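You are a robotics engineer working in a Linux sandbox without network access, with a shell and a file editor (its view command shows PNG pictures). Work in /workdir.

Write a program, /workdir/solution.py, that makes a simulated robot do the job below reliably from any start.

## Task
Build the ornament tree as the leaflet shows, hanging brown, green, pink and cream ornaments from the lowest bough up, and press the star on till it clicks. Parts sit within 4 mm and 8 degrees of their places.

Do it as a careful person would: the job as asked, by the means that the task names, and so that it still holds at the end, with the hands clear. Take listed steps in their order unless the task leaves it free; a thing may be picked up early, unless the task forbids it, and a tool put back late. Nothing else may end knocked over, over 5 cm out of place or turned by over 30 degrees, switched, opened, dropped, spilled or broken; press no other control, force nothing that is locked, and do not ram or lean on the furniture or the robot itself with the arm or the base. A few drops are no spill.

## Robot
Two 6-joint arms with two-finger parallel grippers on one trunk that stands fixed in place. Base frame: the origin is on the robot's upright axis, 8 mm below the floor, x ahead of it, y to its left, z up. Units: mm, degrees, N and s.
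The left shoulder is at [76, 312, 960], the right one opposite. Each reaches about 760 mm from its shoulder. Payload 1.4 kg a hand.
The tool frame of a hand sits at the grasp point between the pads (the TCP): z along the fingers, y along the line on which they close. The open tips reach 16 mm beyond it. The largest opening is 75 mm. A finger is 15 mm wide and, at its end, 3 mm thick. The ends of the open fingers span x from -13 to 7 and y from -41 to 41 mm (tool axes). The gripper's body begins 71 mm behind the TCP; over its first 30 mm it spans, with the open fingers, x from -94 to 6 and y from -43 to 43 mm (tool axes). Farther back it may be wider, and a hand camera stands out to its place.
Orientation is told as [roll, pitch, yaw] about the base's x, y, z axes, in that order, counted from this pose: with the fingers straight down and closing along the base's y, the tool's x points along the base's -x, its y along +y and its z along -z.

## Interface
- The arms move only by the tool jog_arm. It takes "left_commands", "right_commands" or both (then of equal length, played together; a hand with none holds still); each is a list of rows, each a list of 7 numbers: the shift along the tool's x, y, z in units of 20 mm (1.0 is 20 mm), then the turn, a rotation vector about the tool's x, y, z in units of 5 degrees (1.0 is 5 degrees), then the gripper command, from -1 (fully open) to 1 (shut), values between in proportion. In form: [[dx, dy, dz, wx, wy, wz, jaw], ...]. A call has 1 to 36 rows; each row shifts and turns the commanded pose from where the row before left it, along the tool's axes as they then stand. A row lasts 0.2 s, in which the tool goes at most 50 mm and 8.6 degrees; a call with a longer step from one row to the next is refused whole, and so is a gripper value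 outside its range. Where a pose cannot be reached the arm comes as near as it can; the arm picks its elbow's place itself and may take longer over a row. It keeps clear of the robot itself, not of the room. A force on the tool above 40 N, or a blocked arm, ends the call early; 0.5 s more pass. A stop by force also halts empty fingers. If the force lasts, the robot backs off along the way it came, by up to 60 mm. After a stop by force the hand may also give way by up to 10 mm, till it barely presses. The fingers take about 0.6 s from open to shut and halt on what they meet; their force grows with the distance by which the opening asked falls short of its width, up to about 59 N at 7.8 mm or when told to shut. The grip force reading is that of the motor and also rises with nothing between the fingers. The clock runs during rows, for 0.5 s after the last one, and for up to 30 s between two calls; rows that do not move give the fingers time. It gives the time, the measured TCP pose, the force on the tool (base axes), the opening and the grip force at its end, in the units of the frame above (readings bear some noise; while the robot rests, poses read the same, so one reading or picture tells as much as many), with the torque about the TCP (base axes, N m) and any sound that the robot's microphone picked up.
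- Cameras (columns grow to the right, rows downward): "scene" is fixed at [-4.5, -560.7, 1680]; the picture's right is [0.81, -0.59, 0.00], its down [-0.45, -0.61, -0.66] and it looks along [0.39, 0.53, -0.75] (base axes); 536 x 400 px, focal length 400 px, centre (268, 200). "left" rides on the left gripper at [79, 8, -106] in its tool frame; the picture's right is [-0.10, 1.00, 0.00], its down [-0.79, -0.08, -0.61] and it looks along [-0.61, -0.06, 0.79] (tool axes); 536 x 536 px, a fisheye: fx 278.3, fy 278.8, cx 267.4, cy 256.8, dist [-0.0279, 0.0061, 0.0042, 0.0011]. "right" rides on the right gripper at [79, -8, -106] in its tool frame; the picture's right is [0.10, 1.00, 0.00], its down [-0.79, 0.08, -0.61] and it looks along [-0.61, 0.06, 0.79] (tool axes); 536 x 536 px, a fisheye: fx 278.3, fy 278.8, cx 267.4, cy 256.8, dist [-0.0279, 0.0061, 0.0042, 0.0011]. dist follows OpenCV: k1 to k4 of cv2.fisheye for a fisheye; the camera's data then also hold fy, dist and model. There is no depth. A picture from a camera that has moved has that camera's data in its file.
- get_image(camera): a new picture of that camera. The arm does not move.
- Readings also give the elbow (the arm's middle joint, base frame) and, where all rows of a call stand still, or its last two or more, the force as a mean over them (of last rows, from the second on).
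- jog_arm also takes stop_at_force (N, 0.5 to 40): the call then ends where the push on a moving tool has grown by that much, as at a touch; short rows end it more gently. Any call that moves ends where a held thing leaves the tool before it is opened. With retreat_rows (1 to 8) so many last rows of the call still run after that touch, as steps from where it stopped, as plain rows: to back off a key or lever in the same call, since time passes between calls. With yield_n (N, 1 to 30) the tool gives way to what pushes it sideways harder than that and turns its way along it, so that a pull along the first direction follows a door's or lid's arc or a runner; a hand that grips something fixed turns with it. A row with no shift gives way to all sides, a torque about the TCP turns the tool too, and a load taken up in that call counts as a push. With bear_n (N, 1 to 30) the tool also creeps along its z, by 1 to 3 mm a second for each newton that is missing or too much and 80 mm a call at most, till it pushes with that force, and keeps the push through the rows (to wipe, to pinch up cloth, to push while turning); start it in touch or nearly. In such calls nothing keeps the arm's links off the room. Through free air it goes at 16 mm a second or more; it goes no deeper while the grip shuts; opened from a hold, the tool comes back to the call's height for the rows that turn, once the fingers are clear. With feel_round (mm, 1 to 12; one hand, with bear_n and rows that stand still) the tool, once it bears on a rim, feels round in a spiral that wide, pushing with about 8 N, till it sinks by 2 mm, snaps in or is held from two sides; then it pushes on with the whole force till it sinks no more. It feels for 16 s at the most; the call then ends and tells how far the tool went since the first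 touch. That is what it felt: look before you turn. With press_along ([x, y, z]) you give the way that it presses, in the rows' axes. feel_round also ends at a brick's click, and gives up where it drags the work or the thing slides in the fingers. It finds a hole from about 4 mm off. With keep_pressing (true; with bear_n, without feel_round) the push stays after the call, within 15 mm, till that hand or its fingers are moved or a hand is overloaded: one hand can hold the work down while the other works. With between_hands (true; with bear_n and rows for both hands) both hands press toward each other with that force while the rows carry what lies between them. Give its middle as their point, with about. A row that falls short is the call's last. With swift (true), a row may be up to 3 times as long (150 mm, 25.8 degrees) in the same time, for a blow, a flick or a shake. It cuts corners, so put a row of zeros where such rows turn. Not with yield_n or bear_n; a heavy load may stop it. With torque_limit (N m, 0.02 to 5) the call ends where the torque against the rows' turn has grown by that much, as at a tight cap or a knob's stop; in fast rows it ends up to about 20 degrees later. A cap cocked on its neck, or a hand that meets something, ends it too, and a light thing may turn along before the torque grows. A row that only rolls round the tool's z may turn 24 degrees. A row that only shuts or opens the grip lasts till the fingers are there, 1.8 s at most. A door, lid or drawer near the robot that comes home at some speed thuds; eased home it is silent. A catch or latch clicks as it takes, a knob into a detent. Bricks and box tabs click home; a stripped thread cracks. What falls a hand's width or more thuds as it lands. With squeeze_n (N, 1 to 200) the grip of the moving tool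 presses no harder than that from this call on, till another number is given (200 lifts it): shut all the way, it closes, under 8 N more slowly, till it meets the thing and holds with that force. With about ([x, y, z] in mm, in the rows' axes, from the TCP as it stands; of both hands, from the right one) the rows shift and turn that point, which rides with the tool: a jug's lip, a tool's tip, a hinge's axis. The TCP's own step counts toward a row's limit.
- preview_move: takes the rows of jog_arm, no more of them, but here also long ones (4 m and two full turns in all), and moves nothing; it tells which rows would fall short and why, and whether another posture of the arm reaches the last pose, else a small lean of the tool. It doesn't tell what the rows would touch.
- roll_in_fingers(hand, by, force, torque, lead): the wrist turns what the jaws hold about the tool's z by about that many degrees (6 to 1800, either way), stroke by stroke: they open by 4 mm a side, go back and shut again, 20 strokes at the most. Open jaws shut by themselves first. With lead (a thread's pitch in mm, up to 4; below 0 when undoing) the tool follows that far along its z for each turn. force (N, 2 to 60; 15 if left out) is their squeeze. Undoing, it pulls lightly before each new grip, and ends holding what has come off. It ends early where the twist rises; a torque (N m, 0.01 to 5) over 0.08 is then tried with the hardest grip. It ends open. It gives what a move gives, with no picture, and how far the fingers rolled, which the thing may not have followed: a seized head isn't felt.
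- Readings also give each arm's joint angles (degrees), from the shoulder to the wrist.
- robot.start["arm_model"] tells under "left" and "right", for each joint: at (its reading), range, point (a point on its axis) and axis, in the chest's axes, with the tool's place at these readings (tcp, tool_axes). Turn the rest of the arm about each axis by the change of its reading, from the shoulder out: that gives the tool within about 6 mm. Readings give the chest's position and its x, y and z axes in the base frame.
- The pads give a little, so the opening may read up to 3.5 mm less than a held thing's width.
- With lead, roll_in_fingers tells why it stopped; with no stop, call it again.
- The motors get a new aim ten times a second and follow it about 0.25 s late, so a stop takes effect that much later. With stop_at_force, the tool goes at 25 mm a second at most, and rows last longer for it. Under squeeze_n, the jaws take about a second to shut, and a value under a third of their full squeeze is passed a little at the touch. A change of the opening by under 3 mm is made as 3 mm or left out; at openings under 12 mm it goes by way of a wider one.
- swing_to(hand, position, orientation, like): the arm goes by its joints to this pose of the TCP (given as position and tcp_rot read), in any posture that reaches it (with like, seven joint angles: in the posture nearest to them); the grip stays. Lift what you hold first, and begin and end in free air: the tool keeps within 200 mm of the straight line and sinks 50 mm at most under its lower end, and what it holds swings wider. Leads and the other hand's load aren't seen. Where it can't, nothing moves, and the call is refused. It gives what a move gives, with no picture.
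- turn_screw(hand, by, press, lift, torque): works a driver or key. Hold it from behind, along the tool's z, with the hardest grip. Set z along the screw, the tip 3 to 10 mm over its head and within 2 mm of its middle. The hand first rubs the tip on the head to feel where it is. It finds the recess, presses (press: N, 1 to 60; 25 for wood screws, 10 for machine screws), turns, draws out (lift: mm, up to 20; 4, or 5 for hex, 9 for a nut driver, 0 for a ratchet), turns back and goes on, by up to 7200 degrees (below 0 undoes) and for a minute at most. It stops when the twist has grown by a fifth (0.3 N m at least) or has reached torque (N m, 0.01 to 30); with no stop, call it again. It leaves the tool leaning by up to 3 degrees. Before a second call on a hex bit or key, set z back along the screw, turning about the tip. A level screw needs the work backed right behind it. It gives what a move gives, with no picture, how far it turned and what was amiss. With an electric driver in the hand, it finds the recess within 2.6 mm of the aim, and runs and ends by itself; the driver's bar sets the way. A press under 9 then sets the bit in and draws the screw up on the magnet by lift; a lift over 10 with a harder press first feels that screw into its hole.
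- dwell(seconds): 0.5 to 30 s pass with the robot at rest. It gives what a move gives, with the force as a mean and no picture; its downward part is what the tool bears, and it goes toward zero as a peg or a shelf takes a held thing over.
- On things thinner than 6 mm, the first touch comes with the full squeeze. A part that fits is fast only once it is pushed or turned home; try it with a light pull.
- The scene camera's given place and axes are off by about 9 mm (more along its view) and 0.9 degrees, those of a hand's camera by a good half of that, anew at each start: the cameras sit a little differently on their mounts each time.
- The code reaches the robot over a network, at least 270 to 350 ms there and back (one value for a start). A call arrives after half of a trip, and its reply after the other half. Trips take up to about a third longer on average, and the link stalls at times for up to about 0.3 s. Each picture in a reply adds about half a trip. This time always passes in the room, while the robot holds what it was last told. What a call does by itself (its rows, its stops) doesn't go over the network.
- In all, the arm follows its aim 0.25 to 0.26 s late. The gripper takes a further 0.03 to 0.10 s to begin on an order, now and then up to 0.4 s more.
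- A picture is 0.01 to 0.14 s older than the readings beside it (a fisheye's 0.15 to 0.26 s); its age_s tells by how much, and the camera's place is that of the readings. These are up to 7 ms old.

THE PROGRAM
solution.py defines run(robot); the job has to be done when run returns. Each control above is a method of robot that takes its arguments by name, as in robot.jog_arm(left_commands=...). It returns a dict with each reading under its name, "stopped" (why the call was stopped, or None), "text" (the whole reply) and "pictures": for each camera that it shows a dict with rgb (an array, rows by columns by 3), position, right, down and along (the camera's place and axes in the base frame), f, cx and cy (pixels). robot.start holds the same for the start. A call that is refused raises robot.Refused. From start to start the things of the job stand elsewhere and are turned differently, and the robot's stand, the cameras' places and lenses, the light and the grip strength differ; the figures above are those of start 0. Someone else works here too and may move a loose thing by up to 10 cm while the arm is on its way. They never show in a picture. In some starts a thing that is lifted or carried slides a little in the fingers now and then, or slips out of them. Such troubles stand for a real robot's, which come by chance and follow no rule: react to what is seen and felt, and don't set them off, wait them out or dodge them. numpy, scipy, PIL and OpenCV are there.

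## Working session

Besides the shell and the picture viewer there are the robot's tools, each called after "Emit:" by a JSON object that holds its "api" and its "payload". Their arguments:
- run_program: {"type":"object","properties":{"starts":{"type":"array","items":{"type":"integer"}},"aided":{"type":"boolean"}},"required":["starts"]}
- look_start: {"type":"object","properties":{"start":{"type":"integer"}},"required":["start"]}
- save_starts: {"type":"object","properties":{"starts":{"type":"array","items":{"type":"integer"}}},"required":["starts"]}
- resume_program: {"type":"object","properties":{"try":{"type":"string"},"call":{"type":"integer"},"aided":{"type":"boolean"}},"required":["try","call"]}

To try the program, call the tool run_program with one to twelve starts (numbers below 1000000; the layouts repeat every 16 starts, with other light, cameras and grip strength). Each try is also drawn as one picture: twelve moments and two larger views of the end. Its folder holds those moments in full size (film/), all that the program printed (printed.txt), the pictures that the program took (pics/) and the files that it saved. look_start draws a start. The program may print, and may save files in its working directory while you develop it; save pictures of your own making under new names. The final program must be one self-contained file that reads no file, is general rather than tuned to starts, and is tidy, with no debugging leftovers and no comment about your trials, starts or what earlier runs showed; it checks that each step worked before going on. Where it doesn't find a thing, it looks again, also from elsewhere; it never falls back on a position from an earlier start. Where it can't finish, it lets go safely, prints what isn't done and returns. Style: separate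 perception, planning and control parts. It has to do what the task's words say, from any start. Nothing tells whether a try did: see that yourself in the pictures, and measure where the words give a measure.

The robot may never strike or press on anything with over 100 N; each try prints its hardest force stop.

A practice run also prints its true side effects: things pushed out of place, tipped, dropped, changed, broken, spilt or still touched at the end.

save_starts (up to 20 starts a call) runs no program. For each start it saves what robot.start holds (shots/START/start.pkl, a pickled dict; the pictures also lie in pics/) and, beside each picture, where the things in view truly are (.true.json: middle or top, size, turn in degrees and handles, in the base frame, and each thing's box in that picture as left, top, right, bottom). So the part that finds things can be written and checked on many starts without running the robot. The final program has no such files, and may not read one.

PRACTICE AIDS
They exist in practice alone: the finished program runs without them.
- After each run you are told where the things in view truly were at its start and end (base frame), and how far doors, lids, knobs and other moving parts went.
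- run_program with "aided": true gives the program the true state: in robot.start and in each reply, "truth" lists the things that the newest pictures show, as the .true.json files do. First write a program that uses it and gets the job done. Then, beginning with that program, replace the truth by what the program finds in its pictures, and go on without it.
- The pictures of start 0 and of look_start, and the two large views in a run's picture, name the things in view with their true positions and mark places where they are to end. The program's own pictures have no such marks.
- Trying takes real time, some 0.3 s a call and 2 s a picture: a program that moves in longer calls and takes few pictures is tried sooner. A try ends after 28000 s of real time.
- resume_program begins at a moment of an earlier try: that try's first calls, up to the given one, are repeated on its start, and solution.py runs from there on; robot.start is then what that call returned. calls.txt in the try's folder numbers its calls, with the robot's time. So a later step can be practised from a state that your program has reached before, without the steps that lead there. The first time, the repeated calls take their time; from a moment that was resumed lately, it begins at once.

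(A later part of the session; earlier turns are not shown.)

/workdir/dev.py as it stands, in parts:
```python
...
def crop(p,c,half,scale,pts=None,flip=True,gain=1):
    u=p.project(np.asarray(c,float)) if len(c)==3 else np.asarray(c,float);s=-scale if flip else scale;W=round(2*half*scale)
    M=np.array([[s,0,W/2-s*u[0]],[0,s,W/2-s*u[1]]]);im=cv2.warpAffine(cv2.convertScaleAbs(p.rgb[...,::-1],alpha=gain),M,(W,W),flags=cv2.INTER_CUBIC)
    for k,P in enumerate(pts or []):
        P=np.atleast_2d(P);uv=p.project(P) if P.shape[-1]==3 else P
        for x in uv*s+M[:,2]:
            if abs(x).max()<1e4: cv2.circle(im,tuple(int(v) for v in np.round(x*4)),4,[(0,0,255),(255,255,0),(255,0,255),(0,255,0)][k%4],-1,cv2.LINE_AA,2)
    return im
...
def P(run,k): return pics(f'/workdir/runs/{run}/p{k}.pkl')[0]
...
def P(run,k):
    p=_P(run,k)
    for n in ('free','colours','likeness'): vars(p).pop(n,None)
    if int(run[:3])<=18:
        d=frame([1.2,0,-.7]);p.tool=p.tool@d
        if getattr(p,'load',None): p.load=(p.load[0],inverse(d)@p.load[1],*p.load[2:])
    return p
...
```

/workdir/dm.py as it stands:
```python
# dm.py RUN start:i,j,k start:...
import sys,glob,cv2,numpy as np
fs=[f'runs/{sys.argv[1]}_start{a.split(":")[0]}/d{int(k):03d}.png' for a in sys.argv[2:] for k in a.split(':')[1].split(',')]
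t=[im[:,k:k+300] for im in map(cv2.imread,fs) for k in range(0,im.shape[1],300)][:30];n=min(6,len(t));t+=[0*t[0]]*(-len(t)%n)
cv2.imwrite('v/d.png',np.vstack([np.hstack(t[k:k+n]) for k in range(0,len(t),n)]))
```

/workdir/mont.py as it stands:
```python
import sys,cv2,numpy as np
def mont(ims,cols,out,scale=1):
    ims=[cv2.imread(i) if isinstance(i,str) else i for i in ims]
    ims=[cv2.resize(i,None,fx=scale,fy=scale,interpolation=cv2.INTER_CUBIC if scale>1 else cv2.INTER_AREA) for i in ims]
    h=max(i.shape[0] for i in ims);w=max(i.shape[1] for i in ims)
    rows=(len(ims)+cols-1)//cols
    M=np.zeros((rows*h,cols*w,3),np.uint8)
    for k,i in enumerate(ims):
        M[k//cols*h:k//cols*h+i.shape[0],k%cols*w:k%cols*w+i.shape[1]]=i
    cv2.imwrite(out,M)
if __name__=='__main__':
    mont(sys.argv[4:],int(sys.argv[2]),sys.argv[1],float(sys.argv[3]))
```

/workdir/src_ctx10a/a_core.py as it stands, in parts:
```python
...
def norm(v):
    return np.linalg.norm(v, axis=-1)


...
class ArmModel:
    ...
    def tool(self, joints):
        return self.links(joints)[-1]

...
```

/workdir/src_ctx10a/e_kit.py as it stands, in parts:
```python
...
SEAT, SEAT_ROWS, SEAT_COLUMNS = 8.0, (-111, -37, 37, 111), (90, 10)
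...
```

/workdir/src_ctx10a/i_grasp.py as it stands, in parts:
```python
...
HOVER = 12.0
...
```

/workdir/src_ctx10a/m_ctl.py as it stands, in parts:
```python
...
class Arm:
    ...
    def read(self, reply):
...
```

```bash
cd /workdir && cat src/o_scout.py src/g_world.py
```

```text
# =============================================================================
# The job: looking
# =============================================================================

def telling_points(part):
    """The points of a part that tell most about how it is turned."""
    if part.kind.family == "ornament":
        return apply(part.pose, part.kind.shape.wires[0][:-1:8])
    if part.kind.family == "star":
        return apply(part.pose, np.array([[0, 0, -STAR_TUBE], [0, 0, -30], [15, 0, 0], [-15, 0, 0]]))
    return apply(part.pose, part.kind.shape.holes[int(part.pose[2, 2] < 0)])


class Scout(Crew):
    """Takes the pictures that keep the knowledge of the table up to date."""

    def __init__(self, robot):
        super().__init__(robot)
        # The directions from which the held part has been seen, and how the two arms' reckonings differ there.
        self.views, self.discord = [], frame()

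    def overview(self, jitter):
        """Pictures of the whole table, from postures that differ from the usual ones by up to the jitter."""
        pictures = []
        for arm in self.arms:
            self.go(arm, PARKED)
        for arm in self.arms:
            if not arm.load:
                arm.open_to(75)
                postures = SURVEY + self.random.uniform(-jitter, jitter, SURVEY.shape) * [1, 0.3, 0.3, 0.3, 1, 1]
                for joints in postures[arm.space(self.blocks()).clearance(postures) > 0]:
                    self.travel(arm, joints)
                    pictures.append(arm.picture())
                self.travel(arm, PARKED)
        return pictures

    def survey(self, jitter):
        """Calibrates the arms and finds all that is on the table."""
        self.unfold()
        pictures = self.overview(jitter)
        models = {hand: ArmModel(hand) for hand in HANDS}
        calibration = Calibration(pictures, models)
        stand, views = find_stand(pictures)
        calibration.level(np.degrees(np.cross(EZ, stand[:3, 2])), views)
        self.world = World(pictures, calibration.cloud, find_stand(pictures)[0])
        for arm in self.arms:
            arm.model = models[arm.hand]
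        for kind in KIT:
            self.follow_up(kind, pictures)

    def follow_up(self, kind, pictures):
        """Looks closely at whatever might be a missing part of a kind."""
        world = self.world
        for _, part in world.suspects(kind, pictures, 6)[:3] if world.missing(kind) > 0 else ():
            if world.missing(kind) and world.vacant(part.place):
                world.loose.append(part)
                self.examine(part)

    def two_views(self, part, points, slope, distance):
        """Pictures of a part from two directions; a bough is seen from its sides, where its hooks tell up from down."""
        def broadside(toward):
            return -4 * abs(toward @ part.pose[:3, 0]) * (part.kind.family == "bough")

        def aside(toward, direction, degrees):
            return -abs(angle(toward, direction) - degrees) / 15

        arm = self.nearest(part.place)
        first = self.look(arm, points, lambda toward: broadside(toward) + aside(toward, EZ, slope), part, distance)
        second = self.look(arm, points, lambda toward: broadside(toward) + aside(toward, EZ, slope) / 3
                           + 1.25 * aside(toward, first.eye - part.place, 45), part, distance)
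        return [first, second]

    def examine(self, part):
        return self.world.examine(part, self.two_views(part, np.vstack([telling_points(part), [part.place] * 2]), 20, 160))

    def find(self, kind):
        """A loose part of a kind, freshly examined; it is looked for anew if it is not where it was."""
        world = self.world
        for jitter in (0, 4, 12):
            if jitter:
                pictures = self.overview(jitter)
                world.take_stock(pictures)
                self.follow_up(kind, pictures)
            parts = [part for part in world.loose if part.kind is kind]
            if parts:
                part = min(parts, key=lambda part: (part.refusals, norm(part.place - world.stand[:3, 3])))
                if self.examine(part):
                    return part
        raise Setback(f"found no {kind.name}")

    def circle_post(self, distance):
        """Pictures of the post from four directions that differ in how they meet its faces."""
        points, bearings, pictures = apply(self.world.stand, np.array([[0, 0, 0], [0, 0, -50]])), [], []

        def novelty(toward):
            apart = np.min([abs(wrap(bearing(toward) - seen, 90)) for seen in bearings], 0, initial=22)
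            return apart / 8 - abs(toward[:, 2] - 0.35)

        for _ in range(4):
            pictures.append(self.look(self.nearest(points[0]), points, novelty, distance=distance))
            bearings.append(bearing(pictures[-1].eye - points[0]))
        return pictures

    def study_post(self):
        """Measures the stand from near by; it is looked for anew if it is not where it was."""
        world = self.world
        distance = 220 if len(world.built) > 1 else 140
        if not world.square_up(self.circle_post(distance)):
            world.stand = upright(find_stand(self.overview(4), world.tree_guess().shape)[0])
            if not world.square_up(self.circle_post(distance)):
                raise Setback("the post is not to be seen")

    def watch(self, arm, points=(), keep_off=()):
        """Turns the other camera on a held part, across the holding hand's view and unlike the views of it so far."""
        held = Part(arm.load.kind, arm.tool @ arm.load.pose)
        own, axis = unit(apply(arm.tool, CAMERA) - held.place), held.pose[:3, 2] * np.sign(held.pose[2, 2])
        steep = {"trunk": 0.7, "bead": 0.7, "bough": 0.55}.get(held.kind.family, 0.35)

        def rate(toward):
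            repeats = sum(np.exp(-(angle(toward @ held.pose[:3, :3], seen) / 25) ** 2) for seen in self.views)
            return -2 * (toward @ own) ** 2 - 12 * steep * (toward @ axis - steep) ** 2 - 2 * repeats

        other, sight = self.other(arm), Cluster(np.linspace([*held.place, 15], [*apply(arm.tool, CAMERA), 0], 10))
        self.face(other, np.vstack([telling_points(held), *points]), rate, keep_off=[sight, *keep_off])
        self.views.append(apply(inverse(held.pose) @ other.tool, CAMERA))
        self.discord = frame()

    def regard(self, arm, others=(), unsure=False):
        """Finds out with both cameras how a part lies in the fingers, and fits other guesses along with it."""
        own, other = arm.picture(), self.other(arm).picture()
        reckoned = other.pose
        other.move_to(self.discord @ reckoned)
        pictures, screens = fit_load(arm.load, arm.grasp.spot[0], [own, other], others, unsure)
        self.discord = pictures[1].pose @ inverse(reckoned)
        return pictures, screens

    def confirm(self, step):
        """Tells whether a step's part is in its place."""
        world = self.world
        part = Part(step.kind, world.stand @ step.way[-1])
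        world.loose.append(part)
        try:
            slope = {"bough": 40, "trunk": 80}.get(step.kind.family, 65)
            pictures = self.two_views(part, apply(part.pose, spread_out(step.kind.corners, 6)), slope, 190)
        finally:
            world.loose.remove(part)
        return world.confirm(step, pictures)

    def review(self):
        """Looks over the ornaments once more, and takes those that no longer hang off the list of built parts."""
        world, pictures = self.world, self.circle_post(260)
        for step in [step for step in world.built if step.kind.family == "ornament"]:
            del world.built[step]
            if not world.confirm(step, pictures):
                self.confirm(step)


FAINT, SEEN, CLEAR = 0.3, 0.42, 0.6


@dataclass(eq=False)
class Part:
    kind: Kind
    pose: np.ndarray
    refusals: int = 0
    spin_known: bool = True

    @property
    def place(self):
        return self.pose[:3, 3]

    @property
    def blocks(self):
        return [block.carried(self.pose) for block in self.kind.blocks]


def without_holes(shape):
    return Shape(shape.solids, shape.wires)


def squeezed(load, opening):
    """A held part's shape; paper gives way between the fingers."""
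    shape = load.kind.shape
    if load.kind.family != "ornament":
        return shape
    (body, cap), closing = shape.solids, load.pose[1, :3]
    corners = body.corners - (1 - opening / ORNAMENT) * np.outer(body.corners @ closing, closing)
    return replace(shape, solids=[Solid(body.material, corners), cap])


def slips(load, pictures):
    """Poses (tool frame) that a part may have slipped into: it turns most easily about the line on which the fingers close."""
    kind, tool, random = load.kind, pictures[0].tool, np.random.default_rng(0)
    if kind.turned:
        return turn(EY, [15, -15, 32, -32, 55, -55, 80, -80]) @ load.pose
    poses = nudged(frame(), random.normal(0, (3, 0, 3, 10, 40, 10), (3000, 6))) @ load.pose
    if kind.family == "ornament":
        poses = poses @ turn(EZ, random.uniform(-90, 90, len(poses)))
    match = (RingMatch if kind.family == "ornament" else ColourMatch)(kind, pictures)
    return inverse(tool) @ match.breed(tool @ poses, [0.3, 0.3, 0.3, 1, 1, 1], 4)


def fit_load(load, spot, pictures, others=(), unsure=False):
    """Fits a part that is gripped at a spot, with other guesses, to the holding hand's picture and the other hand's.

    Gives the pictures as placed in the holder's reckoning, and the guesses at the part and the hand.
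    """
    kind, tool, hand, shape = load.kind, pictures[0].tool, hand_screen(pictures[0]), squeezed(load, pictures[0].opening)

    def centred(pose, spread):
        return Guess(shape, tool @ frame(-apply(pose, spot) * EY) @ pose, spread, tool[:3, :3], shade=0.2)

    def best_of(poses):
        rivals = [centred(pose, (4, 0.7, 4, 12, 12, 12)) for pose in poses]
        best_fit(rivals, pictures, 9, (EXACT, STEADY), [hand, *others])
        slides = norm([apply(inverse(tool) @ rival.pose, spot) for rival in rivals] - apply(load.pose, spot))
        scores = [rival.evidence for rival in rivals] - (slides / 4) ** 2 + 3 * (np.arange(len(rivals)) == 0)
        return inverse(tool) @ rivals[scores.argmax()].pose

    pose = load.pose
    if unsure:
        pictures = fit([hand], pictures, 8, (EXACT, OTHER_ARM), [Guess(shape, tool @ pose), *others])
        pose = best_of([pose, *slips(load, pictures)])
        pose = best_of(pose @ kind.lookalikes[::2 if kind.family == "bough" else 1])
    held = centred(pose, (2, 1, 2, 3, 6, 3))
    views = fit([held, *others, hand], pictures, 8 if unsure else 6, (EXACT, OTHER_ARM))
    if held.support < (FAINT + SEEN) / 2:
        raise Setback(f"the {kind.name} is not to be seen in the fingers")
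    pose = inverse(tool) @ held.pose
    if kind.turned and held.seen.get("hole", 0) < SEEN:
        pose[:3, :3] = axes_along(pose[:3, 2], load.pose[:3, 0])
    else:
        load.spin_known |= unsure
    load.pose = pose
    return views, [held, hand]


class World:
    """What is known of the table: furniture, stand, loose parts, and by step the parts built in (stand frame)."""

    def __init__(self, pictures, cloud, stand):
        self.stand, self.height, self.built, self.mirages = stand, stand[2, 3] - POST - DISC, {}, []
        self.table = find_table(pictures, self.height)
        depth, width, top = self.table.half
        room = [box((-900, width + 30, -300), (900, width + 300, 1200)),
                box((depth + 30, -900, -300), (depth + 300, 900, 1200)),
                box((-depth, -width - 600, 0), (depth, -width, top + 30)),
                box((-depth, -width - 600, 0), (depth, -width - 100, top + 160))]
        self.leaflet = find_leaflet(cloud, self.table, self.height)
        self.fixtures = [self.table, self.leaflet, *(block.carried(self.table.pose) for block in room)]
        self.take_stock(pictures)

    def take_stock(self, pictures):
        """Finds the boards and all loose parts afresh."""
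        self.boards, self.loose = find_boards(pictures, self.table, self.height), []
        self.boards += [drum(24, 0, BOARD / 2 + SEAT).carried(self.boards[1].pose @ frame([x, y, 0]))
                        for x, y in itertools.product(SEAT_ROWS, SEAT_COLUMNS)]
        self.boards += [Block(self.boards[0].pose @ frame(place), (16, 4, RAIL / 2)) for place in RAILS]
        for kind in KIT:
            for merit, part in self.suspects(kind, pictures, self.missing(kind) + 1) if self.missing(kind) else ():
                if merit > SEEN and self.missing(kind) and self.vacant(part.place):
                    self.loose.append(part)

    def missing(self, kind):
        return KIT[kind] - sum(part.kind is kind for part in self.loose + self.tree)

    def vacant(self, place):
        return all(norm(place - part.place) > 24 for part in self.loose + self.tree)

    def floors(self, kind):
        return self.height + np.array([0, BOARD] + [BOARD + RAIL] * (kind.family == "bough"))

    def suspects(self, kind, pictures, count):
        """(merit, part) for what might be parts of a kind that are not known yet, the likeliest first."""
        taken = [replace(block, radius=block.radius + 3) for part in self.loose + self.tree for block in part.blocks]
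        taken += [drum(92 if kind is TRUNK else 14, -POST - DISC, 0).carried(self.stand), replace(self.leaflet, radius=25)]
        found = find_parts(kind, pictures, self.table, self.floors(kind), taken, 6 if kind.family == "bough" else count)
        parts = [(merit, Part(kind, guess.pose)) for merit, guess in found]
        return [(merit, part) for merit, part in parts if merit > (CLEAR if self.disproved(part) > 1 else 0.2)]

    def disproved(self, part):
        """How often a close look has found no such part in this place."""
        return sum(mirage.kind is part.kind and norm(mirage.place - part.place) < 20 for mirage in self.mirages)

    def examine(self, part, pictures):
        """Takes a loose part's pose from close pictures, or forgets it; tells whether it is still there."""
        kind = part.kind
        _, found = settle(kind, pictures, part.place, self.floors(kind))
        starts = [part.pose] + ([found.pose] if found else [])
        best = best_fit([Guess(kind.shape, start @ twin, (5, 5, 4, 8, 8, 15)) for start in starts for twin in kind.lookalikes],
                        pictures, 5)
        if best.merit > SEEN:
            stands = abs(best.pose[2, 2]) > 0.995
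            part.pose = upright(best.pose) if stands else best.pose
            part.spin_known = not kind.turned or stands and best.seen.get("hole", 0) > SEEN
        else:
            self.loose.remove(part)
            self.mirages.append(part)
        return best.merit > SEEN

    def square_up(self, pictures):
        """Takes the place and turn of the square post from close pictures; tells whether it is still there."""
        shape = self.tree_guess().shape
        yaws = range(-80, 91, 10) if shape.wires else (0, 22, 45, -22)
        best = best_fit([Guess(shape, self.stand @ turn(EZ, yaw), (8, 8, 4, 0.5, 0.5, 20)) for yaw in yaws], pictures, 10, ROAMING)
        there = best.merit > (SEEN if shape.wires else CLEAR)
        if there:
            twins = best.pose @ QUARTERS[::1 + bool(shape.wires)]
            self.stand = upright(twins[np.argmax(twins[:, :3, 0] @ self.stand[:3, 0])])
        return there

    def tree_guess(self, without=None):
        solids, wires = list(STAND.solids), []
        for part in self.built.values():
            if part is not without:
                hangs = part.kind.family == "ornament"
                solids += [Solid("" if hangs else s.material, apply(part.pose, s.corners)) for s in part.kind.shape.solids]
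                wires += [apply(part.pose, wire) for wire in part.kind.shape.wires if not hangs]
        return Guess(replace(STAND, solids=solids, wires=wires), self.stand, (5, 5, 3, 0.4, 0.4, 1.5 if wires else 0.2))

    def scaffold(self, step):
        """Guesses at the tree and, apart from it, at the bough that a step's ornament goes on."""
        limb = self.built.get(step.limb)
        boughs = [Guess(without_holes(limb.kind.shape), self.stand @ limb.pose, (4, 4, 3, 2, 2, 2))] if limb else []
        return [self.tree_guess(limb), *boughs]

    def anchor(self, step):
        """The frame in which a step's way counts: that of the stand, but for the play of an ornament's bough."""
        return self.stand @ self.built[step.limb].pose @ inverse(step.limb.way[-1]) if step.limb else self.stand

    def adopt(self, step, scaffold, pictures, screens):
        """Takes over the poses of a fitted scaffold, after trying the post a width aside and the bough tipped either way."""
        rivals = [replace(scaffold[0], pose=scaffold[0].pose @ frame(6.5 * aside)) for aside in (0 * EX, EX, -EX, EY, -EY)]
        tree = scaffold[0] = best_fit(rivals, pictures, 4, screens=[*scaffold[1:], *screens])
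        limb = self.built.get(step.limb)
        if limb:
            pose = tree.pose @ upright(limb.pose)
            rivals = [Guess(scaffold[1].shape, pose @ turn(EY, tilt), (0.7, 0.7, 1, 0.7, 2, 2), pose[:3, :3], shade=0.1)
                      for tilt in (0, TIPPING, -TIPPING)]
            scaffold[1] = best_fit(rivals, pictures, 6, screens=[tree, *screens])
        if scaffold[-1].merit < SEEN:
            raise Setback(f"the place of the {step.kind.name} is not to be seen")
        self.stand = upright(tree.pose)
        if limb:
            self.stand = frame(scaffold[1].pose[:3, 3] - apply(self.stand, limb.place)) @ self.stand
            limb.pose = inverse(self.stand) @ scaffold[1].pose

    def confirm(self, step, pictures):
        """Counts a step's part as built in if the pictures show it in its place."""
        kind, scaffold = step.kind, self.scaffold(step)
        screens = [Guess(kind.shape, self.anchor(step) @ step.way[-1])]
        pictures = fit(scaffold, pictures, 10, screens=screens)
        self.adopt(step, scaffold, pictures, screens)
        place = upright(inverse(self.stand) @ self.anchor(step) @ step.way[-1])
        yaws = {"bough": (0, 5, -5, 12, -12), "ornament": (0, 25, -25)}.get(kind.family, [0])
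        rivals = [Guess(without_holes(kind.shape), self.stand @ place @ turn(EZ, yaw), (4, 4, 4, 4, 4, 10), shade=0.1)
                  for yaw in yaws]
        guess = best_fit(rivals, pictures, 7, screens=scaffold)
        pose = inverse(self.stand) @ guess.pose
        print('CONFIRM', twist_between(place, pose).round(1))
        if guess.merit > SEEN and norm((pose - place)[:3, 3] / [12, 12, 12 if kind.family == "ornament" else 6]) < 1:
            self.built[step] = Part(kind, place)
            if kind.family == "bough":
                swivel = bearing(pose[:3, 0]) - bearing(place[:3, 0])
                play = np.clip(wrap(swivel), -PLAY, PLAY)
                self.stand, self.built[step].pose = self.stand @ turn(EZ, swivel - play), place @ turn(EZ, play)
        return step in self.built

    def bed(self, part):
        """What a loose part lies on, reckoned from the part itself."""
        level = part.kind.lowest(part.pose)
        on_rails = part.kind.family == "bough" and level > self.height + BOARD + 4 and part.pose[2, 2] > 0.95
        floor = drum(130 if on_rails else 60, -20, 0).carried(frame([*part.place[:2], level - on_rails * (RAIL + 2)]))
        return [floor] + [box((-31, -17, -14), (31, 17, -6)).carried(part.pose)] * bool(on_rails)

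    @property
    def tree(self):
        return [Part(part.kind, self.stand @ part.pose) for part in self.built.values()]

    def blocks(self, without=None):
        parts = [block for part in self.loose + self.tree if part is not without for block in part.blocks]
        return ROBOT_BODY + self.fixtures + self.boards + [block.carried(self.stand) for block in STAND_BLOCKS] + parts
```

```bash
cd /workdir && cat > ev.sh <<'E'
#!/bin/bash
# ev.sh RUN from to : terse events
awk -v a=$2 -v b=$3 'NR>=a && NR<=b' runs/$1/log.txt | grep -E "^(PICK|PASS|ROUTE|HOVER|ENTRY|SEAT|CONFIRM|Trying|Giving|NOWAY|shot|=====|!!)|squeeze|inhand" | sed -E 's/lead \[[^]]*\]//; s/ F \[[^]]*\]//; s/ +/ /g; s/ (wood|walnut|fir|wire|grey)[0-9.]+//g' | cut -c1-110
E
chmod +x ev.sh; ./ev.sh 024_start35 225 335; echo; ./ev.sh 024_start47 255 296
```

```text
shot 22 take 0.60 brown0.32
 542 r n1 {'squeeze_n': 4.0} [ 315.9 -139.9 780. ] w 39.8 
ROUTE right 0.0
shot 23 aim_at 0.55 brown0.39 | 0.79 | 0.52 | 0.54
 inhand [-1.5 0.5 5.3 -1.8 14.2 -7.1] discord [-2.8 4. -1.5]
HOVER [-9.8 -1.5 2.7 12.5 -5.4 -8.1]
shot 24 aim_at 0.55 brown0.41 | 0.76 | 0.65 | 0.65
 inhand [-0.7 -0.5 0.3 0.3 -0.8 -1.2] discord [ 1.1 -0.5 1.3]
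HOVER [ 2.1 -0.7 4.2 -0.6 0.6 -1.8]
shot 25 confirm 0.14 brown0.03 | 0.68 | 0.80
CONFIRM [-0.7 -1.5 -0.7 7.3 1.3 0.4]
Trying again: the brown ball is not in its place.
shot 26 square_up 0.83
===== brown ball 612.2 179 16:11:59
shot 27 confirm 0.13 brown0.04 | 0.77 | 0.83
CONFIRM [ -3.2 0.3 1.2 -10.2 5.1 -8.9]
shot 28 examine 0.61 brown0.57
PICK -1 -1.3 0 11.0 [44.] [-0. -0. 4.] [ 0.56 -0.83 0. ] [ 0.06 0.04 -1. ]
shot 29 take 0.69 brown0.69
 659 r n1 {'squeeze_n': 4.0} [ 293.8 -255.3 782.7] w 40.2 
ROUTE right 0.0
shot 30 aim_at 0.62 brown0.61 | 0.79 | 0.75 | 0.60
 inhand [-0.1 -0.4 -0.1 1.3 0.8 3.2] discord [-0.8 3.1 -1. ]
HOVER [-1.1 0.9 -0.7 -0.3 -3. 2.9]
shot 31 aim_at 0.65 brown0.60 | 0.64 | 0.77 | 0.59
 inhand [-0. 0.1 -0.1 -0.2 -0.3 0.3] discord [-0.3 0.9 0.7]
HOVER [ 0.7 0.6 0.8 -0.1 -0.1 0.5]
shot 32 confirm 0.13 brown0.06 | 0.72 | 0.75
CONFIRM [-1.9 2. -0. -3.8 -0.1 44.9]
Trying again: the brown ball is not in its place.

shot 23 take 0.56 brown0.56
 662 l n1 {'squeeze_n': 4.0} [ 251.4 -134.9 777. ] w 39.3 
ROUTE left 0.0
shot 24 aim_at 0.71 brown0.58 | 0.49 | 0.66 | 0.67
 inhand [ 0.3 -0.1 1.3 6.8 -2.1 3.8] discord [-0.5 0.1 0.5]
HOVER [2.2 0.8 2. 2.2 1.8 7.5]
shot 25 aim_at 0.71 brown0.59 | 0.52 | 0.61 | 0.70
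 inhand [ 0.4 0.2 -0.3 0.5 0.4 0.6] discord [ 0.1 -1.9 -0.3]
HOVER [-0.5 -2.4 0.6 0.3 -0.5 0.9]
shot 26 confirm 0.72 brown0.77 | 0.55 | 0.79
CONFIRM [11. 9.7 2.2 5.6 -0.9 -2.1]
Trying again: the brown ball is not in its place.
```

```bash
cd /workdir && python3 dm.py 024 35:22,23,25,27,32,34 47:24,26 && ./ev.sh 024_start35 335 460 | head -50;  ./ev.sh 024_start47 296 325
```

```text
shot 33 square_up 0.85
===== brown ball 730.6 199 16:14:03
shot 34 confirm 0.09 brown0.04 | 0.58 | 0.80
CONFIRM [-7. -1.9 3.8 0.9 0.2 50. ]
shot 35 examine 0.61 brown0.64
PICK 1 -3.1 0 11.0 [44.] [-1. 1. 3.] [-0.82 -0.56 0.04] [ 0.23 -0.4 -0.88]
shot 36 take 0.41 brown0.43
 920 l n1 {'squeeze_n': 4.0} [415.7 -89.7 757.5] w 40.7 
ROUTE left 0.0
shot 37 aim_at 0.47 brown0.45 | 0.73 | 0.54 | 0.71
 inhand [ 2. 3.8 -5.3 -0.2 -6.2 -1.5] discord [ 2. -3.9 2. ]
HOVER [ 0.9 -1.4 -3.3 2. -6.1 -1.5]
shot 38 aim_at 0.53 brown0.47 | 0.71 | 0.48 | 0.61
 inhand [ 0.2 -3. 0.1 0.9 1.4 2.9] discord [-0.5 -0.2 -0.3]
HOVER [-0.2 -2.8 -1.3 -2.7 1.8 1.9]
shot 39 confirm 0.71 brown0.66 | 0.55 | 0.75
CONFIRM [-4.3 -0.3 0.6 -3.5 1.2 -1.7]
===== brown ball 956.7 257 16:18:14
shot 40 examine 0.84 brown0.83
PICK -1 -8.5 0 11.0 [44.] [2. 3. 1.] [ 0.8 -0.52 -0.3 ] [-0.59 -0.78 -0.23]
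shot 41 take 0.86 brown0.87
 990 r n1 {'squeeze_n': 4.0} [ 466.4 -132.7 764.4] w 38.2 
PASS -9.0 [-2. 0. -2.] [-0.28 -0.96 0.05] [ 0.76 -0.19 0.63]
shot 42 hand_over 0.71 brown0.68 | 0.38
 inhand [-0.5 -0.2 1.8 -0.2 2. -3. ] discord [-2.7 0.9 0.2]
shot 43 hand_over 0.77 brown0.84 | 0.32
 inhand [ 0.2 0. -0.3 -1.5 0.1 -0.4] discord [-0.1 -0.4 -0. ]
 1019 l n1 {'squeeze_n': 4.0} [ 434.8 -68.2 1074.7] w 42.1 
 1021 l n1 {'squeeze_n': 6.0} [ 435.6 -67.7 1074.9] w 38.4 
shot 27 square_up 0.84
===== brown ball 720.3 197 16:14:24
shot 28 confirm 0.75 brown0.78 | 0.75 | 0.83
CONFIRM [ 2.1 3.3 0.5 5.3 -0. -0.8]
===== brown ball 735.8 198 16:14:35
shot 29 examine 0.75 brown0.68
PICK -1 -2.5 0 11.0 [44.] [0. 0. 2.] [ 0.19 -0.97 0.15] [-0.1 -0.18 -0.98]
shot 30 take 0.81 brown0.79
 763 r n1 {'squeeze_n': 4.0} [ 253.6 -228.8 773. ] w 38.3 
ROUTE right 0.0
```

View /workdir/v/d.png

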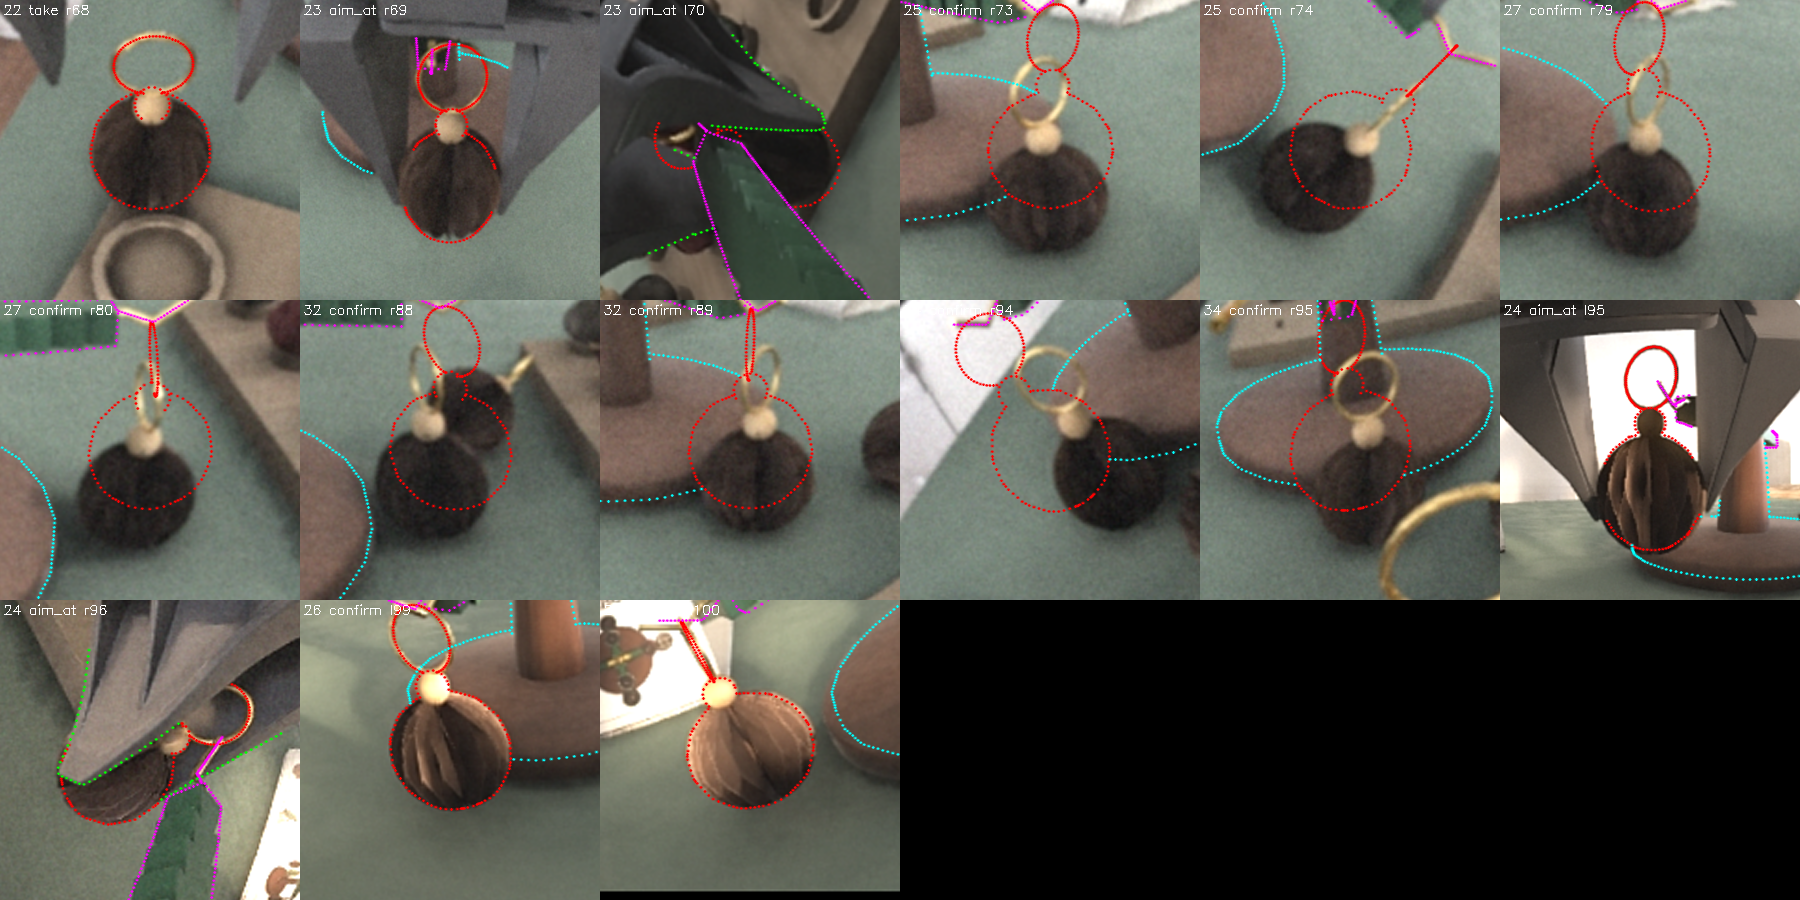

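```bash
cd /workdir && cat > /tmp/s.py <<'E'
exec(open('dev.py').read())
run='024_start35';ims=[]
for k in (71,72,86,87):
    p=P(run,k);c=P(run,k-(k in(72,87))).tool[:3,3]+[0,0,25]
    ims.append(crop(p,c,60*278/norm(c-p.eye),220/(60*278/norm(c-p.eye)),gain=1.5))
cv2.imwrite('v/e.png',np.vstack([np.hstack(ims),np.hstack([cv2.resize(cv2.imread(f'runs/{run}/d0{k}.png'),(880,440)) for k in (24,31)])]))
E
python3 /tmp/s.py; awk 'NR>=303 && NR<=332' runs/024_start35/log.txt | cut -c1-170
```

```text
   rivals [0.62 0.43 0.62 0.48 0.32] [-0.1 -1.7 -2.   0.5  2.1 -2.6]
   rivals [0.62 0.62 0.32 0.45] [-0.5 -0.2 -0.1  0.  -0.   0.1]
shot 30 aim_at 0.62 brown0.61 wood0.62 wire0.60 | 0.79 walnut0.80 | 0.75 fir0.73 wire0.80 | 0.60 grey0.61
   inhand [-0.1 -0.4 -0.1  1.3  0.8  3.2] discord [-0.8  3.1 -1. ]
   limb 0.81 [-1.6 -0.4 -0.4  0.1 -0.4 -0. ]
   limb 0.74 [ 0.5  0.6  0.5  0.2 -0.2  0.2]
HOVER [-1.1  0.9 -0.7 -0.3 -3.   2.9]
  684 r n3  [ 397.  -116.   798.3] lead [-1.5  0.2 -0.3  0.1 -0.1  0.6] F [ 2.  2. -0.] w 40.2 
shot 31 aim_at 0.65 brown0.60 wood0.65 wire0.68 | 0.64 walnut0.64 | 0.77 fir0.75 wire0.84 | 0.59 grey0.61
   inhand [-0.   0.1 -0.1 -0.2 -0.3  0.3] discord [-0.3  0.9  0.7]
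   limb 0.65 [-1.4  0.4 -0.5 -0.1 -0.3  0. ]
   limb 0.77 [ 0.4  0.1  0.7  0.5 -0.3 -0.3]
HOVER [ 0.7  0.6  0.8 -0.1 -0.1  0.5]
  688 r n6  [405.5 -93.8 796.9] lead [-1.9  2.1 -1.8  0.7 -0.2  0. ] F [-3. -2.  2.] w 37.3 
  690 r n5  [409.  -89.3 788.4] lead [-5.2  0.4 -7.  -0.2  0.5  0.2] F [ 0. -2.  8.] w 36.8 
  692 r n1  [407.  -89.3 785.4] lead [-3.2  0.4 -4.   0.2  0.3 -0. ] F [-1. -1.  2.] w 55.0 
  694 r n6  [406.1 -90.5 830. ] lead [-2.2 -0.1 -1.7  0.2  0.1  0.3] F [-1.  0. -2.] w 55.0 
   trip 4 0 top 1254.0 
  702 l n36  [ 227.6  435.7 1109.1] lead [-2.7 -1.8 -0.3 -0.2  0.2  0.1] F [1. 0. 2.] w 34.7 
  703 l n2  [ 219.2  433.7 1102.8] lead [-1.9 -1.6  0.4 -0.1  0.4 -0. ] F [ 1. -0.  2.] w 34.7 
   trip 3 0 top 935.0 
  708 r n18  [ 326.3 -108.5  871.8] lead [-2.5 -1.3 -1.6 -0.5  0.2  0.4] F [ 0. -0.  1.] w 55.0 
  713 r n18  [ 362.3 -103.8  874.7] lead [-1.3  0.4 -1.7  0.3  0.2  0.5] F [ 2.  2. -1.] w 55.0 
   limb 0.76 [0.3 0.1 0.1 0.  0.1 0. ]
   limb 0.76 [-0.3 -0.3 -0.5  0.1  0.1 -1.2]
shot 32 confirm 0.13 brown0.06 wood0.15 wire0.21 | 0.72 wood0.91 walnut0.66 | 0.75 fir0.73 wire0.79
   rivals [0.12 0.14 0.11] [-2.5 -1.1 -0.  -1.2 -3.6 44.9]
CONFIRM [-1.9  2.  -0.  -3.8 -0.1 44.9]
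Trying again: the brown ball is not in its place.
  719 r n16  [ 221.1 -429.1 1100.1] lead [-0.3 -2.6 -1.5  0.2  0.3  0.4] F [ 1.  0. -1.] w 55.0 
```

View /workdir/v/e.png

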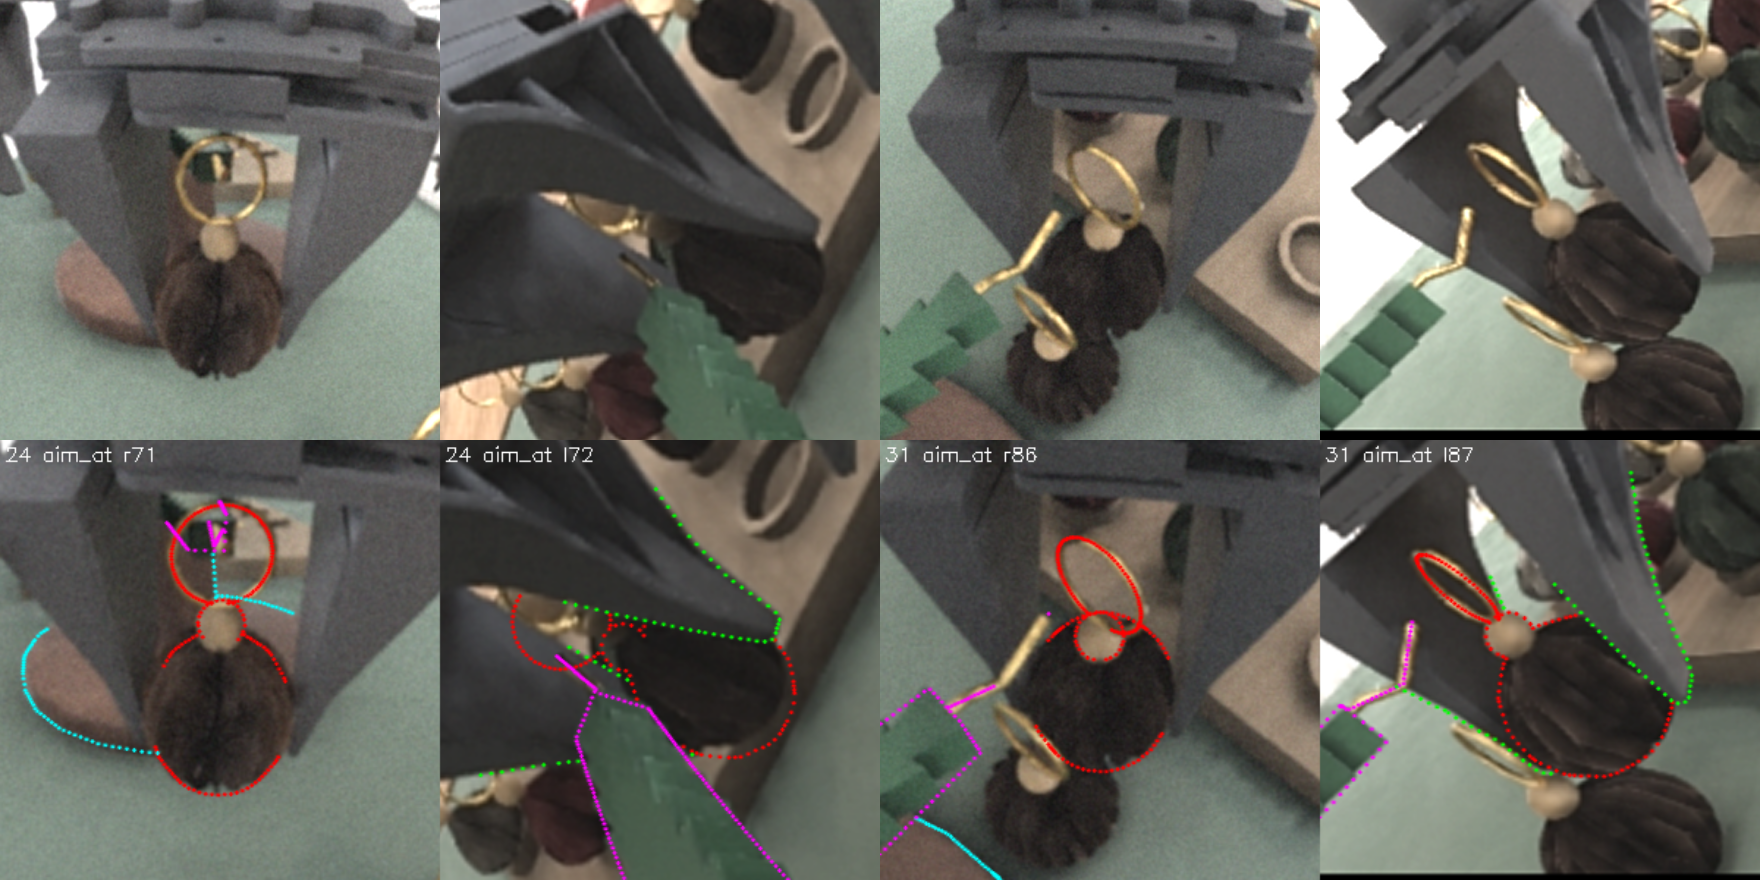

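```bash
cd /workdir && grep -h -E "^shot [0-9]+ aim_at [0-9.]+ (brown|green|pink|cream)" runs/02[034]_*/log.txt | sed -E 's/\|.*//' | grep -o -E "wire[0-9.]+" | sort | uniq -c | head -22 | tr '\n' ' '; grep -E "^shot 2[34] " runs/024_start35/log.txt; ./ev.sh 024_start40 30 262
```

```text
      1 wire0.23       1 wire0.24       1 wire0.29       1 wire0.30       1 wire0.31       1 wire0.33       1 wire0.35       1 wire0.36       1 wire0.38       1 wire0.39       1 wire0.40       1 wire0.41       1 wire0.43       3 wire0.45       3 wire0.46       1 wire0.47       5 wire0.48       4 wire0.49       6 wire0.50       4 wire0.51       3 wire0.52       4 wire0.53 shot 23 aim_at 0.55 brown0.39 wood0.40 wire0.69 | 0.79 walnut0.73 wood0.89 | 0.52 fir0.59 wire0.12 | 0.54 grey0.55
shot 24 aim_at 0.55 brown0.41 wood0.47 wire0.67 | 0.76 walnut0.70 wood0.86 | 0.65 fir0.69 wire0.46 | 0.65 grey0.67
shot 0 examine 0.75 pink0.68
shot 1 square_up 0.91
===== trunk 183.0 92 16:03:11
shot 2 examine 0.52 hole0.80
PICK 1 -4.5 0 11.0 [31.28] [ 1. 0. 19.] [-0.37 0.93 0. ] [-0.25 -0.1 -0.96]
shot 3 take 0.48 hole0.70
 228 l n1 {'squeeze_n': 30.0} [ 192.6 -117.5 811.1] w 31.2 
PASS -3.9 [ -1. -4. -17.] [ 0.93 -0.36 0. ] [ 0.36 0.93 -0.02]
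shot 4 hand_over 0.84 hole0.68 | 0.82
 inhand [-8.3 -0.6 17. 2.1 -0.4 -0.8] discord [ 2.4 -0.4 -0.6]
shot 5 hand_over 0.81 hole0.57 | 0.65
 inhand [ 0. 0.1 0. -0.4 -0.2 1.6] discord [-1. 1.2 -0.2]
 256 r n1 {'squeeze_n': 30.0} [ 522.1 -167.7 910.6] w 36.5 
PASS -2.3 [ 2. 1. 22.] [-0.47 0.88 0. ] [-0.68 -0.36 -0.64]
shot 6 hand_over 0.88 hole0.86 | 0.64
 inhand [2.7 0. 1. 0.6 0.1 0.2] discord [ 1.3 1. -0.2]
shot 7 hand_over 0.81 hole0.56 | 0.78
 inhand [-0.1 -0. 0.3 -0.5 -0.1 0.2] discord [-1.9 -0.6 1.5]
 293 l n1 {'squeeze_n': 30.0} [346.7 -96.3 915.6] w 30.5 
ROUTE left 0.0
shot 8 aim_at 0.75 hole0.71 | 0.90 | 0.59
 inhand [ 1.1 -0. 1.7 -1.2 -0.3 0.9] discord [-0. -1.5 -3.6]
HOVER [ 0.8 -7. 3.1 0.8 -0.6 1.3]
shot 9 aim_at 0.72 hole0.69 | 0.87 | 0.57
 inhand [ 0.2 0.2 -0.3 -0.1 0. -0.3] discord [ 0.3 -0.2 0.5]
HOVER [ 0.5 -0.1 1.5 -0. 0.1 0.3]
shot 10 aim_at 0.80 hole0.91 | 0.73 | 0.63
 inhand [ -1. 0.3 -2.5 0.9 -16.5 0.4] discord [-0.7 -0.1 -2.1]
ENTRY [ 9.2 1.7 14.9 -5.3 7.6 0.2]
Trying again: the trunk did not go onto the post.
shot 11 aim_at 0.71 hole0.87 | 0.89 | 0.73
 inhand [-0.7 -1. 0.8 0.6 -0.6 1.6] discord [ 0.1 -1.1 -3.7]
HOVER [ -3.3 2.6 -2.2 9. -14.2 0.1]
PASS -3.9 [ -1. -4. -17.] [ 0.93 -0.36 0. ] [ 0.36 0.93 -0.02]
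shot 12 hand_over 0.81 hole0.77 | 0.64
 inhand [-0.2 0.2 0.2 -0.7 -0.1 -0.5] discord [ 3.9 -1.4 -0.9]
shot 13 hand_over 0.86 hole0.67 | 0.31
 inhand [ 0.4 0. -0.5 -0.5 0.2 0.2] discord [-2.1 0.5 -0.1]
 400 r n1 {'squeeze_n': 30.0} [472.2 -72.6 899.1] w 36.5 
PASS -2.3 [ 2. 1. 22.] [-0.47 0.88 0. ] [-0.68 -0.36 -0.64]
shot 14 hand_over 0.89 hole0.85 | 0.41
 inhand [-1. 0.1 -0.5 -3.1 -0.6 0.4] discord [1.8 0.9 0.2]
shot 15 hand_over 0.84 hole0.58 | 0.76
 inhand [-0.1 -0.1 0.2 3.9 0.1 -0.1] discord [-2.2 -2. 1.5]
 443 l n1 {'squeeze_n': 30.0} [ 400.1 -107.1 914. ] w 30.5 
ROUTE left 0.0
shot 16 aim_at 0.71 hole0.79 | 0.92 | 0.72
 inhand [ 2. 0.3 0.3 -0.2 0.3 0.1] discord [ 0.7 -2.6 -2. ]
HOVER [-2.8 1.7 0.5 0.1 -0.2 0.2]
shot 17 aim_at 0.71 hole0.79 | 0.91 | 0.76
 inhand [ 0. -0. 0.1 0.2 0.1 -0. ] discord [0. 0.1 0. ]
HOVER [ 0.4 -5.7 0.6 -0.1 -0.2 0.1]
shot 18 aim_at 0.69 hole0.73 | 0.92 | 0.72
 inhand [ 0. 0.1 -0.1 -0. -0. -0.1] discord [-0. 0. 0.]
HOVER [ 0.9 -3.2 -0.2 0.1 0.5 -0.3]
shot 19 aim_at 0.69 hole0.76 | 0.93 | 0.72
 inhand [-0. 0. -0.1 -0.2 -0.1 -0. ] discord [ 0. -0.2 0.3]
HOVER [-0.2 1.6 -0.6 0. 0.2 0.3]
shot 20 aim_at 0.80 hole0.91 | 0.75 | 0.66
 inhand [ -1.3 -0.1 -2.5 0.3 -18.2 1.3] discord [-1.7 0.5 -3.6]
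ENTRY [10.2 1.2 16.7 -6.5 9. -0.7]
Trying again: the trunk did not go onto the post.
shot 21 aim_at 0.77 hole0.90 | 0.92 | 0.49
 inhand [-0.9 -0.7 1.2 0.5 -0.4 1.1] discord [-0.5 -1.8 -3. ]
HOVER [ -3.1 0.9 -0.4 10.2 -15.7 0.9]
PASS -4.1 [ -1. -4. -17.] [ 0.93 -0.36 0. ] [ 0.36 0.93 -0.02]
shot 22 hand_over 0.82 hole0.79 | 0.68
 inhand [-0.5 0. 0.6 0.3 -0.3 -0.8] discord [ 2.3 -2.9 0.2]
shot 23 hand_over 0.81 hole0.63 | 0.27
 inhand [ 0.4 0.1 -0.5 -0.2 0.3 0.1] discord [-2. -1.2 -1.3]
 546 r n1 {'squeeze_n': 30.0} [ 514.9 -125.9 950.2] w 36.5 
Trying again: found no grasp in which to place the trunk.
shot 24 hold_out 0.86 hole0.83 | 0.75
 inhand [-1.5 -0.2 -0.9 0.1 0.5 -0.9] discord [1.4 1.8 1.4]
shot 25 square_up 0.88
===== trunk 582.7 153 16:11:51
PASS -2.2 [ 2. 0. 19.] [ 0.21 -0.98 0. ] [-0.9 -0.19 -0.39]
```

```bash
cd /workdir && python3 dm.py 024 40:2,3,4,9,10,19,20,21 && awk 'NR>=118 && NR<=134' runs/024_start40/log.txt | cut -c1-170; awk 'NR>=188 && NR<=216' runs/024_start40/log.txt | grep -E "^  [0-9]|HOVER"| cut -c1-170;  ./ev.sh 024_start40 262 320 | grep -E "HOVER|ENTRY|SEAT"
```

```text
HOVER [ 0.8 -7.   3.1  0.8 -0.6  1.3]
  323 l n2  [ 338.8  210.1 1059.4] lead [ 0.3  1.6  2.   0.3 -0.7  0.1] F [-0.  2. -0.] w 30.5 
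shot 9 aim_at 0.72 walnut0.73 hole0.69 | 0.87 wood0.85 walnut0.90 | 0.57 grey0.58
   inhand [ 0.2  0.2 -0.3 -0.1  0.  -0.3] discord [ 0.3 -0.2  0.5]
   limb 0.87 [ 0.6 -1.4 -0.3  0.4  0.1  0.1]
HOVER [ 0.5 -0.1  1.5 -0.   0.1  0.3]
  326 l n2  [ 339.5  210.2 1054.3] lead [ 0.2  1.4  0.6  0.2 -0.5  0. ] F [-1.  4. -2.] w 30.5 
  327 l n1  [ 339.6  210.1 1053.9] lead [-0.   1.3  0.   0.3 -0.5 -0.2] F [0. 0. 1.] w 30.5 
  330 l n6  [ 336.7  206.7 1046. ] lead [ -2.   -1.8 -10.5  -2.5   1.6   0.6] F [-1.  0.  7.] w 30.5 
  337 l n35  [ 344.9  215.9 1044.4] lead [ -7.3  -4.9 -24.4  -5.    5.7   0.5] F [ 1. -2. 10.] w 30.5 
shot 10 aim_at 0.80 walnut0.76 hole0.91 | 0.73 wood0.59 walnut0.90 | 0.63 grey0.65
   inhand [ -1.    0.3  -2.5   0.9 -16.5   0.4] discord [-0.7 -0.1 -2.1]
   limb 0.93 [-2.4  2.6 -0.3 -0.3  0.1  0.1]
ENTRY [ 9.2  1.7 14.9 -5.3  7.6  0.2]
Trying again: the trunk did not go onto the post.
  342 l n9  [ 339.1  210.4 1061. ] lead [ 0.1  0.9 -0.1  0.1 -0.   0.2] F [-1.  3. -2.] w 30.5 
  349 r n31  [ 391.1  179.7 1121.6] lead [-0.7 -1.4  2.6  0.2 -0.   0.2] F [ 3.  1. -0.] w 47.5 
HOVER [-2.8  1.7  0.5  0.1 -0.2  0.2]
  473 l n2  [ 338.1  216.7 1059.5] lead [-0.8  0.9  1.3  0.2 -0.6  0.3] F [ 1. -1.  0.] w 30.5 
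HOVER [ 0.4 -5.7  0.6 -0.1 -0.2  0.1]
  476 l n2  [ 338.6  211.2 1059.8] lead [-0.8  0.8  1.6  0.1 -0.1 -0. ] F [ 0.  2. -2.] w 30.5 
HOVER [ 0.9 -3.2 -0.2  0.1  0.5 -0.3]
  479 l n2  [ 339.1  209.1 1061. ] lead [-0.5 -0.2  0.3  0.   0.1  0.1] F [-0.  1. -1.] w 30.5 
HOVER [-0.2  1.6 -0.6  0.   0.2  0.3]
  483 l n3  [ 339.5  209.5 1052.7] lead [-0.9  0.9 -0.1 -0.3 -0.2  0. ] F [ 0. -0.  1.] w 30.5 
  485 l n6  [ 336.5  206.9 1045.8] lead [ -2.9  -1.7 -10.7  -2.5   2.3   0.5] F [-1.  2.  5.] w 30.5 
  493 l n35  [ 345.1  216.1 1044.6] lead [ -8.7  -4.9 -25.1  -4.9   6.2   0.3] F [ 2.  0. 11.] w 30.5 
  497 l n8  [ 338.4  211.6 1059.7] lead [-0.3  0.   0.7 -0.2 -0.1  0.1] F [-0.  1. -2.] w 30.5 
HOVER [ 1. -1.3 0.6 -0.4 -1.4 -2.5]
HOVER [ 0.6 -0.1 1.1 0. -0.1 -0.7]
ENTRY [ -0.3 -0.8 -11.8 0.5 0.1 -0.9]
SEAT [ 1.5 0.1 5.6 0.2 -1. -0.4]
```

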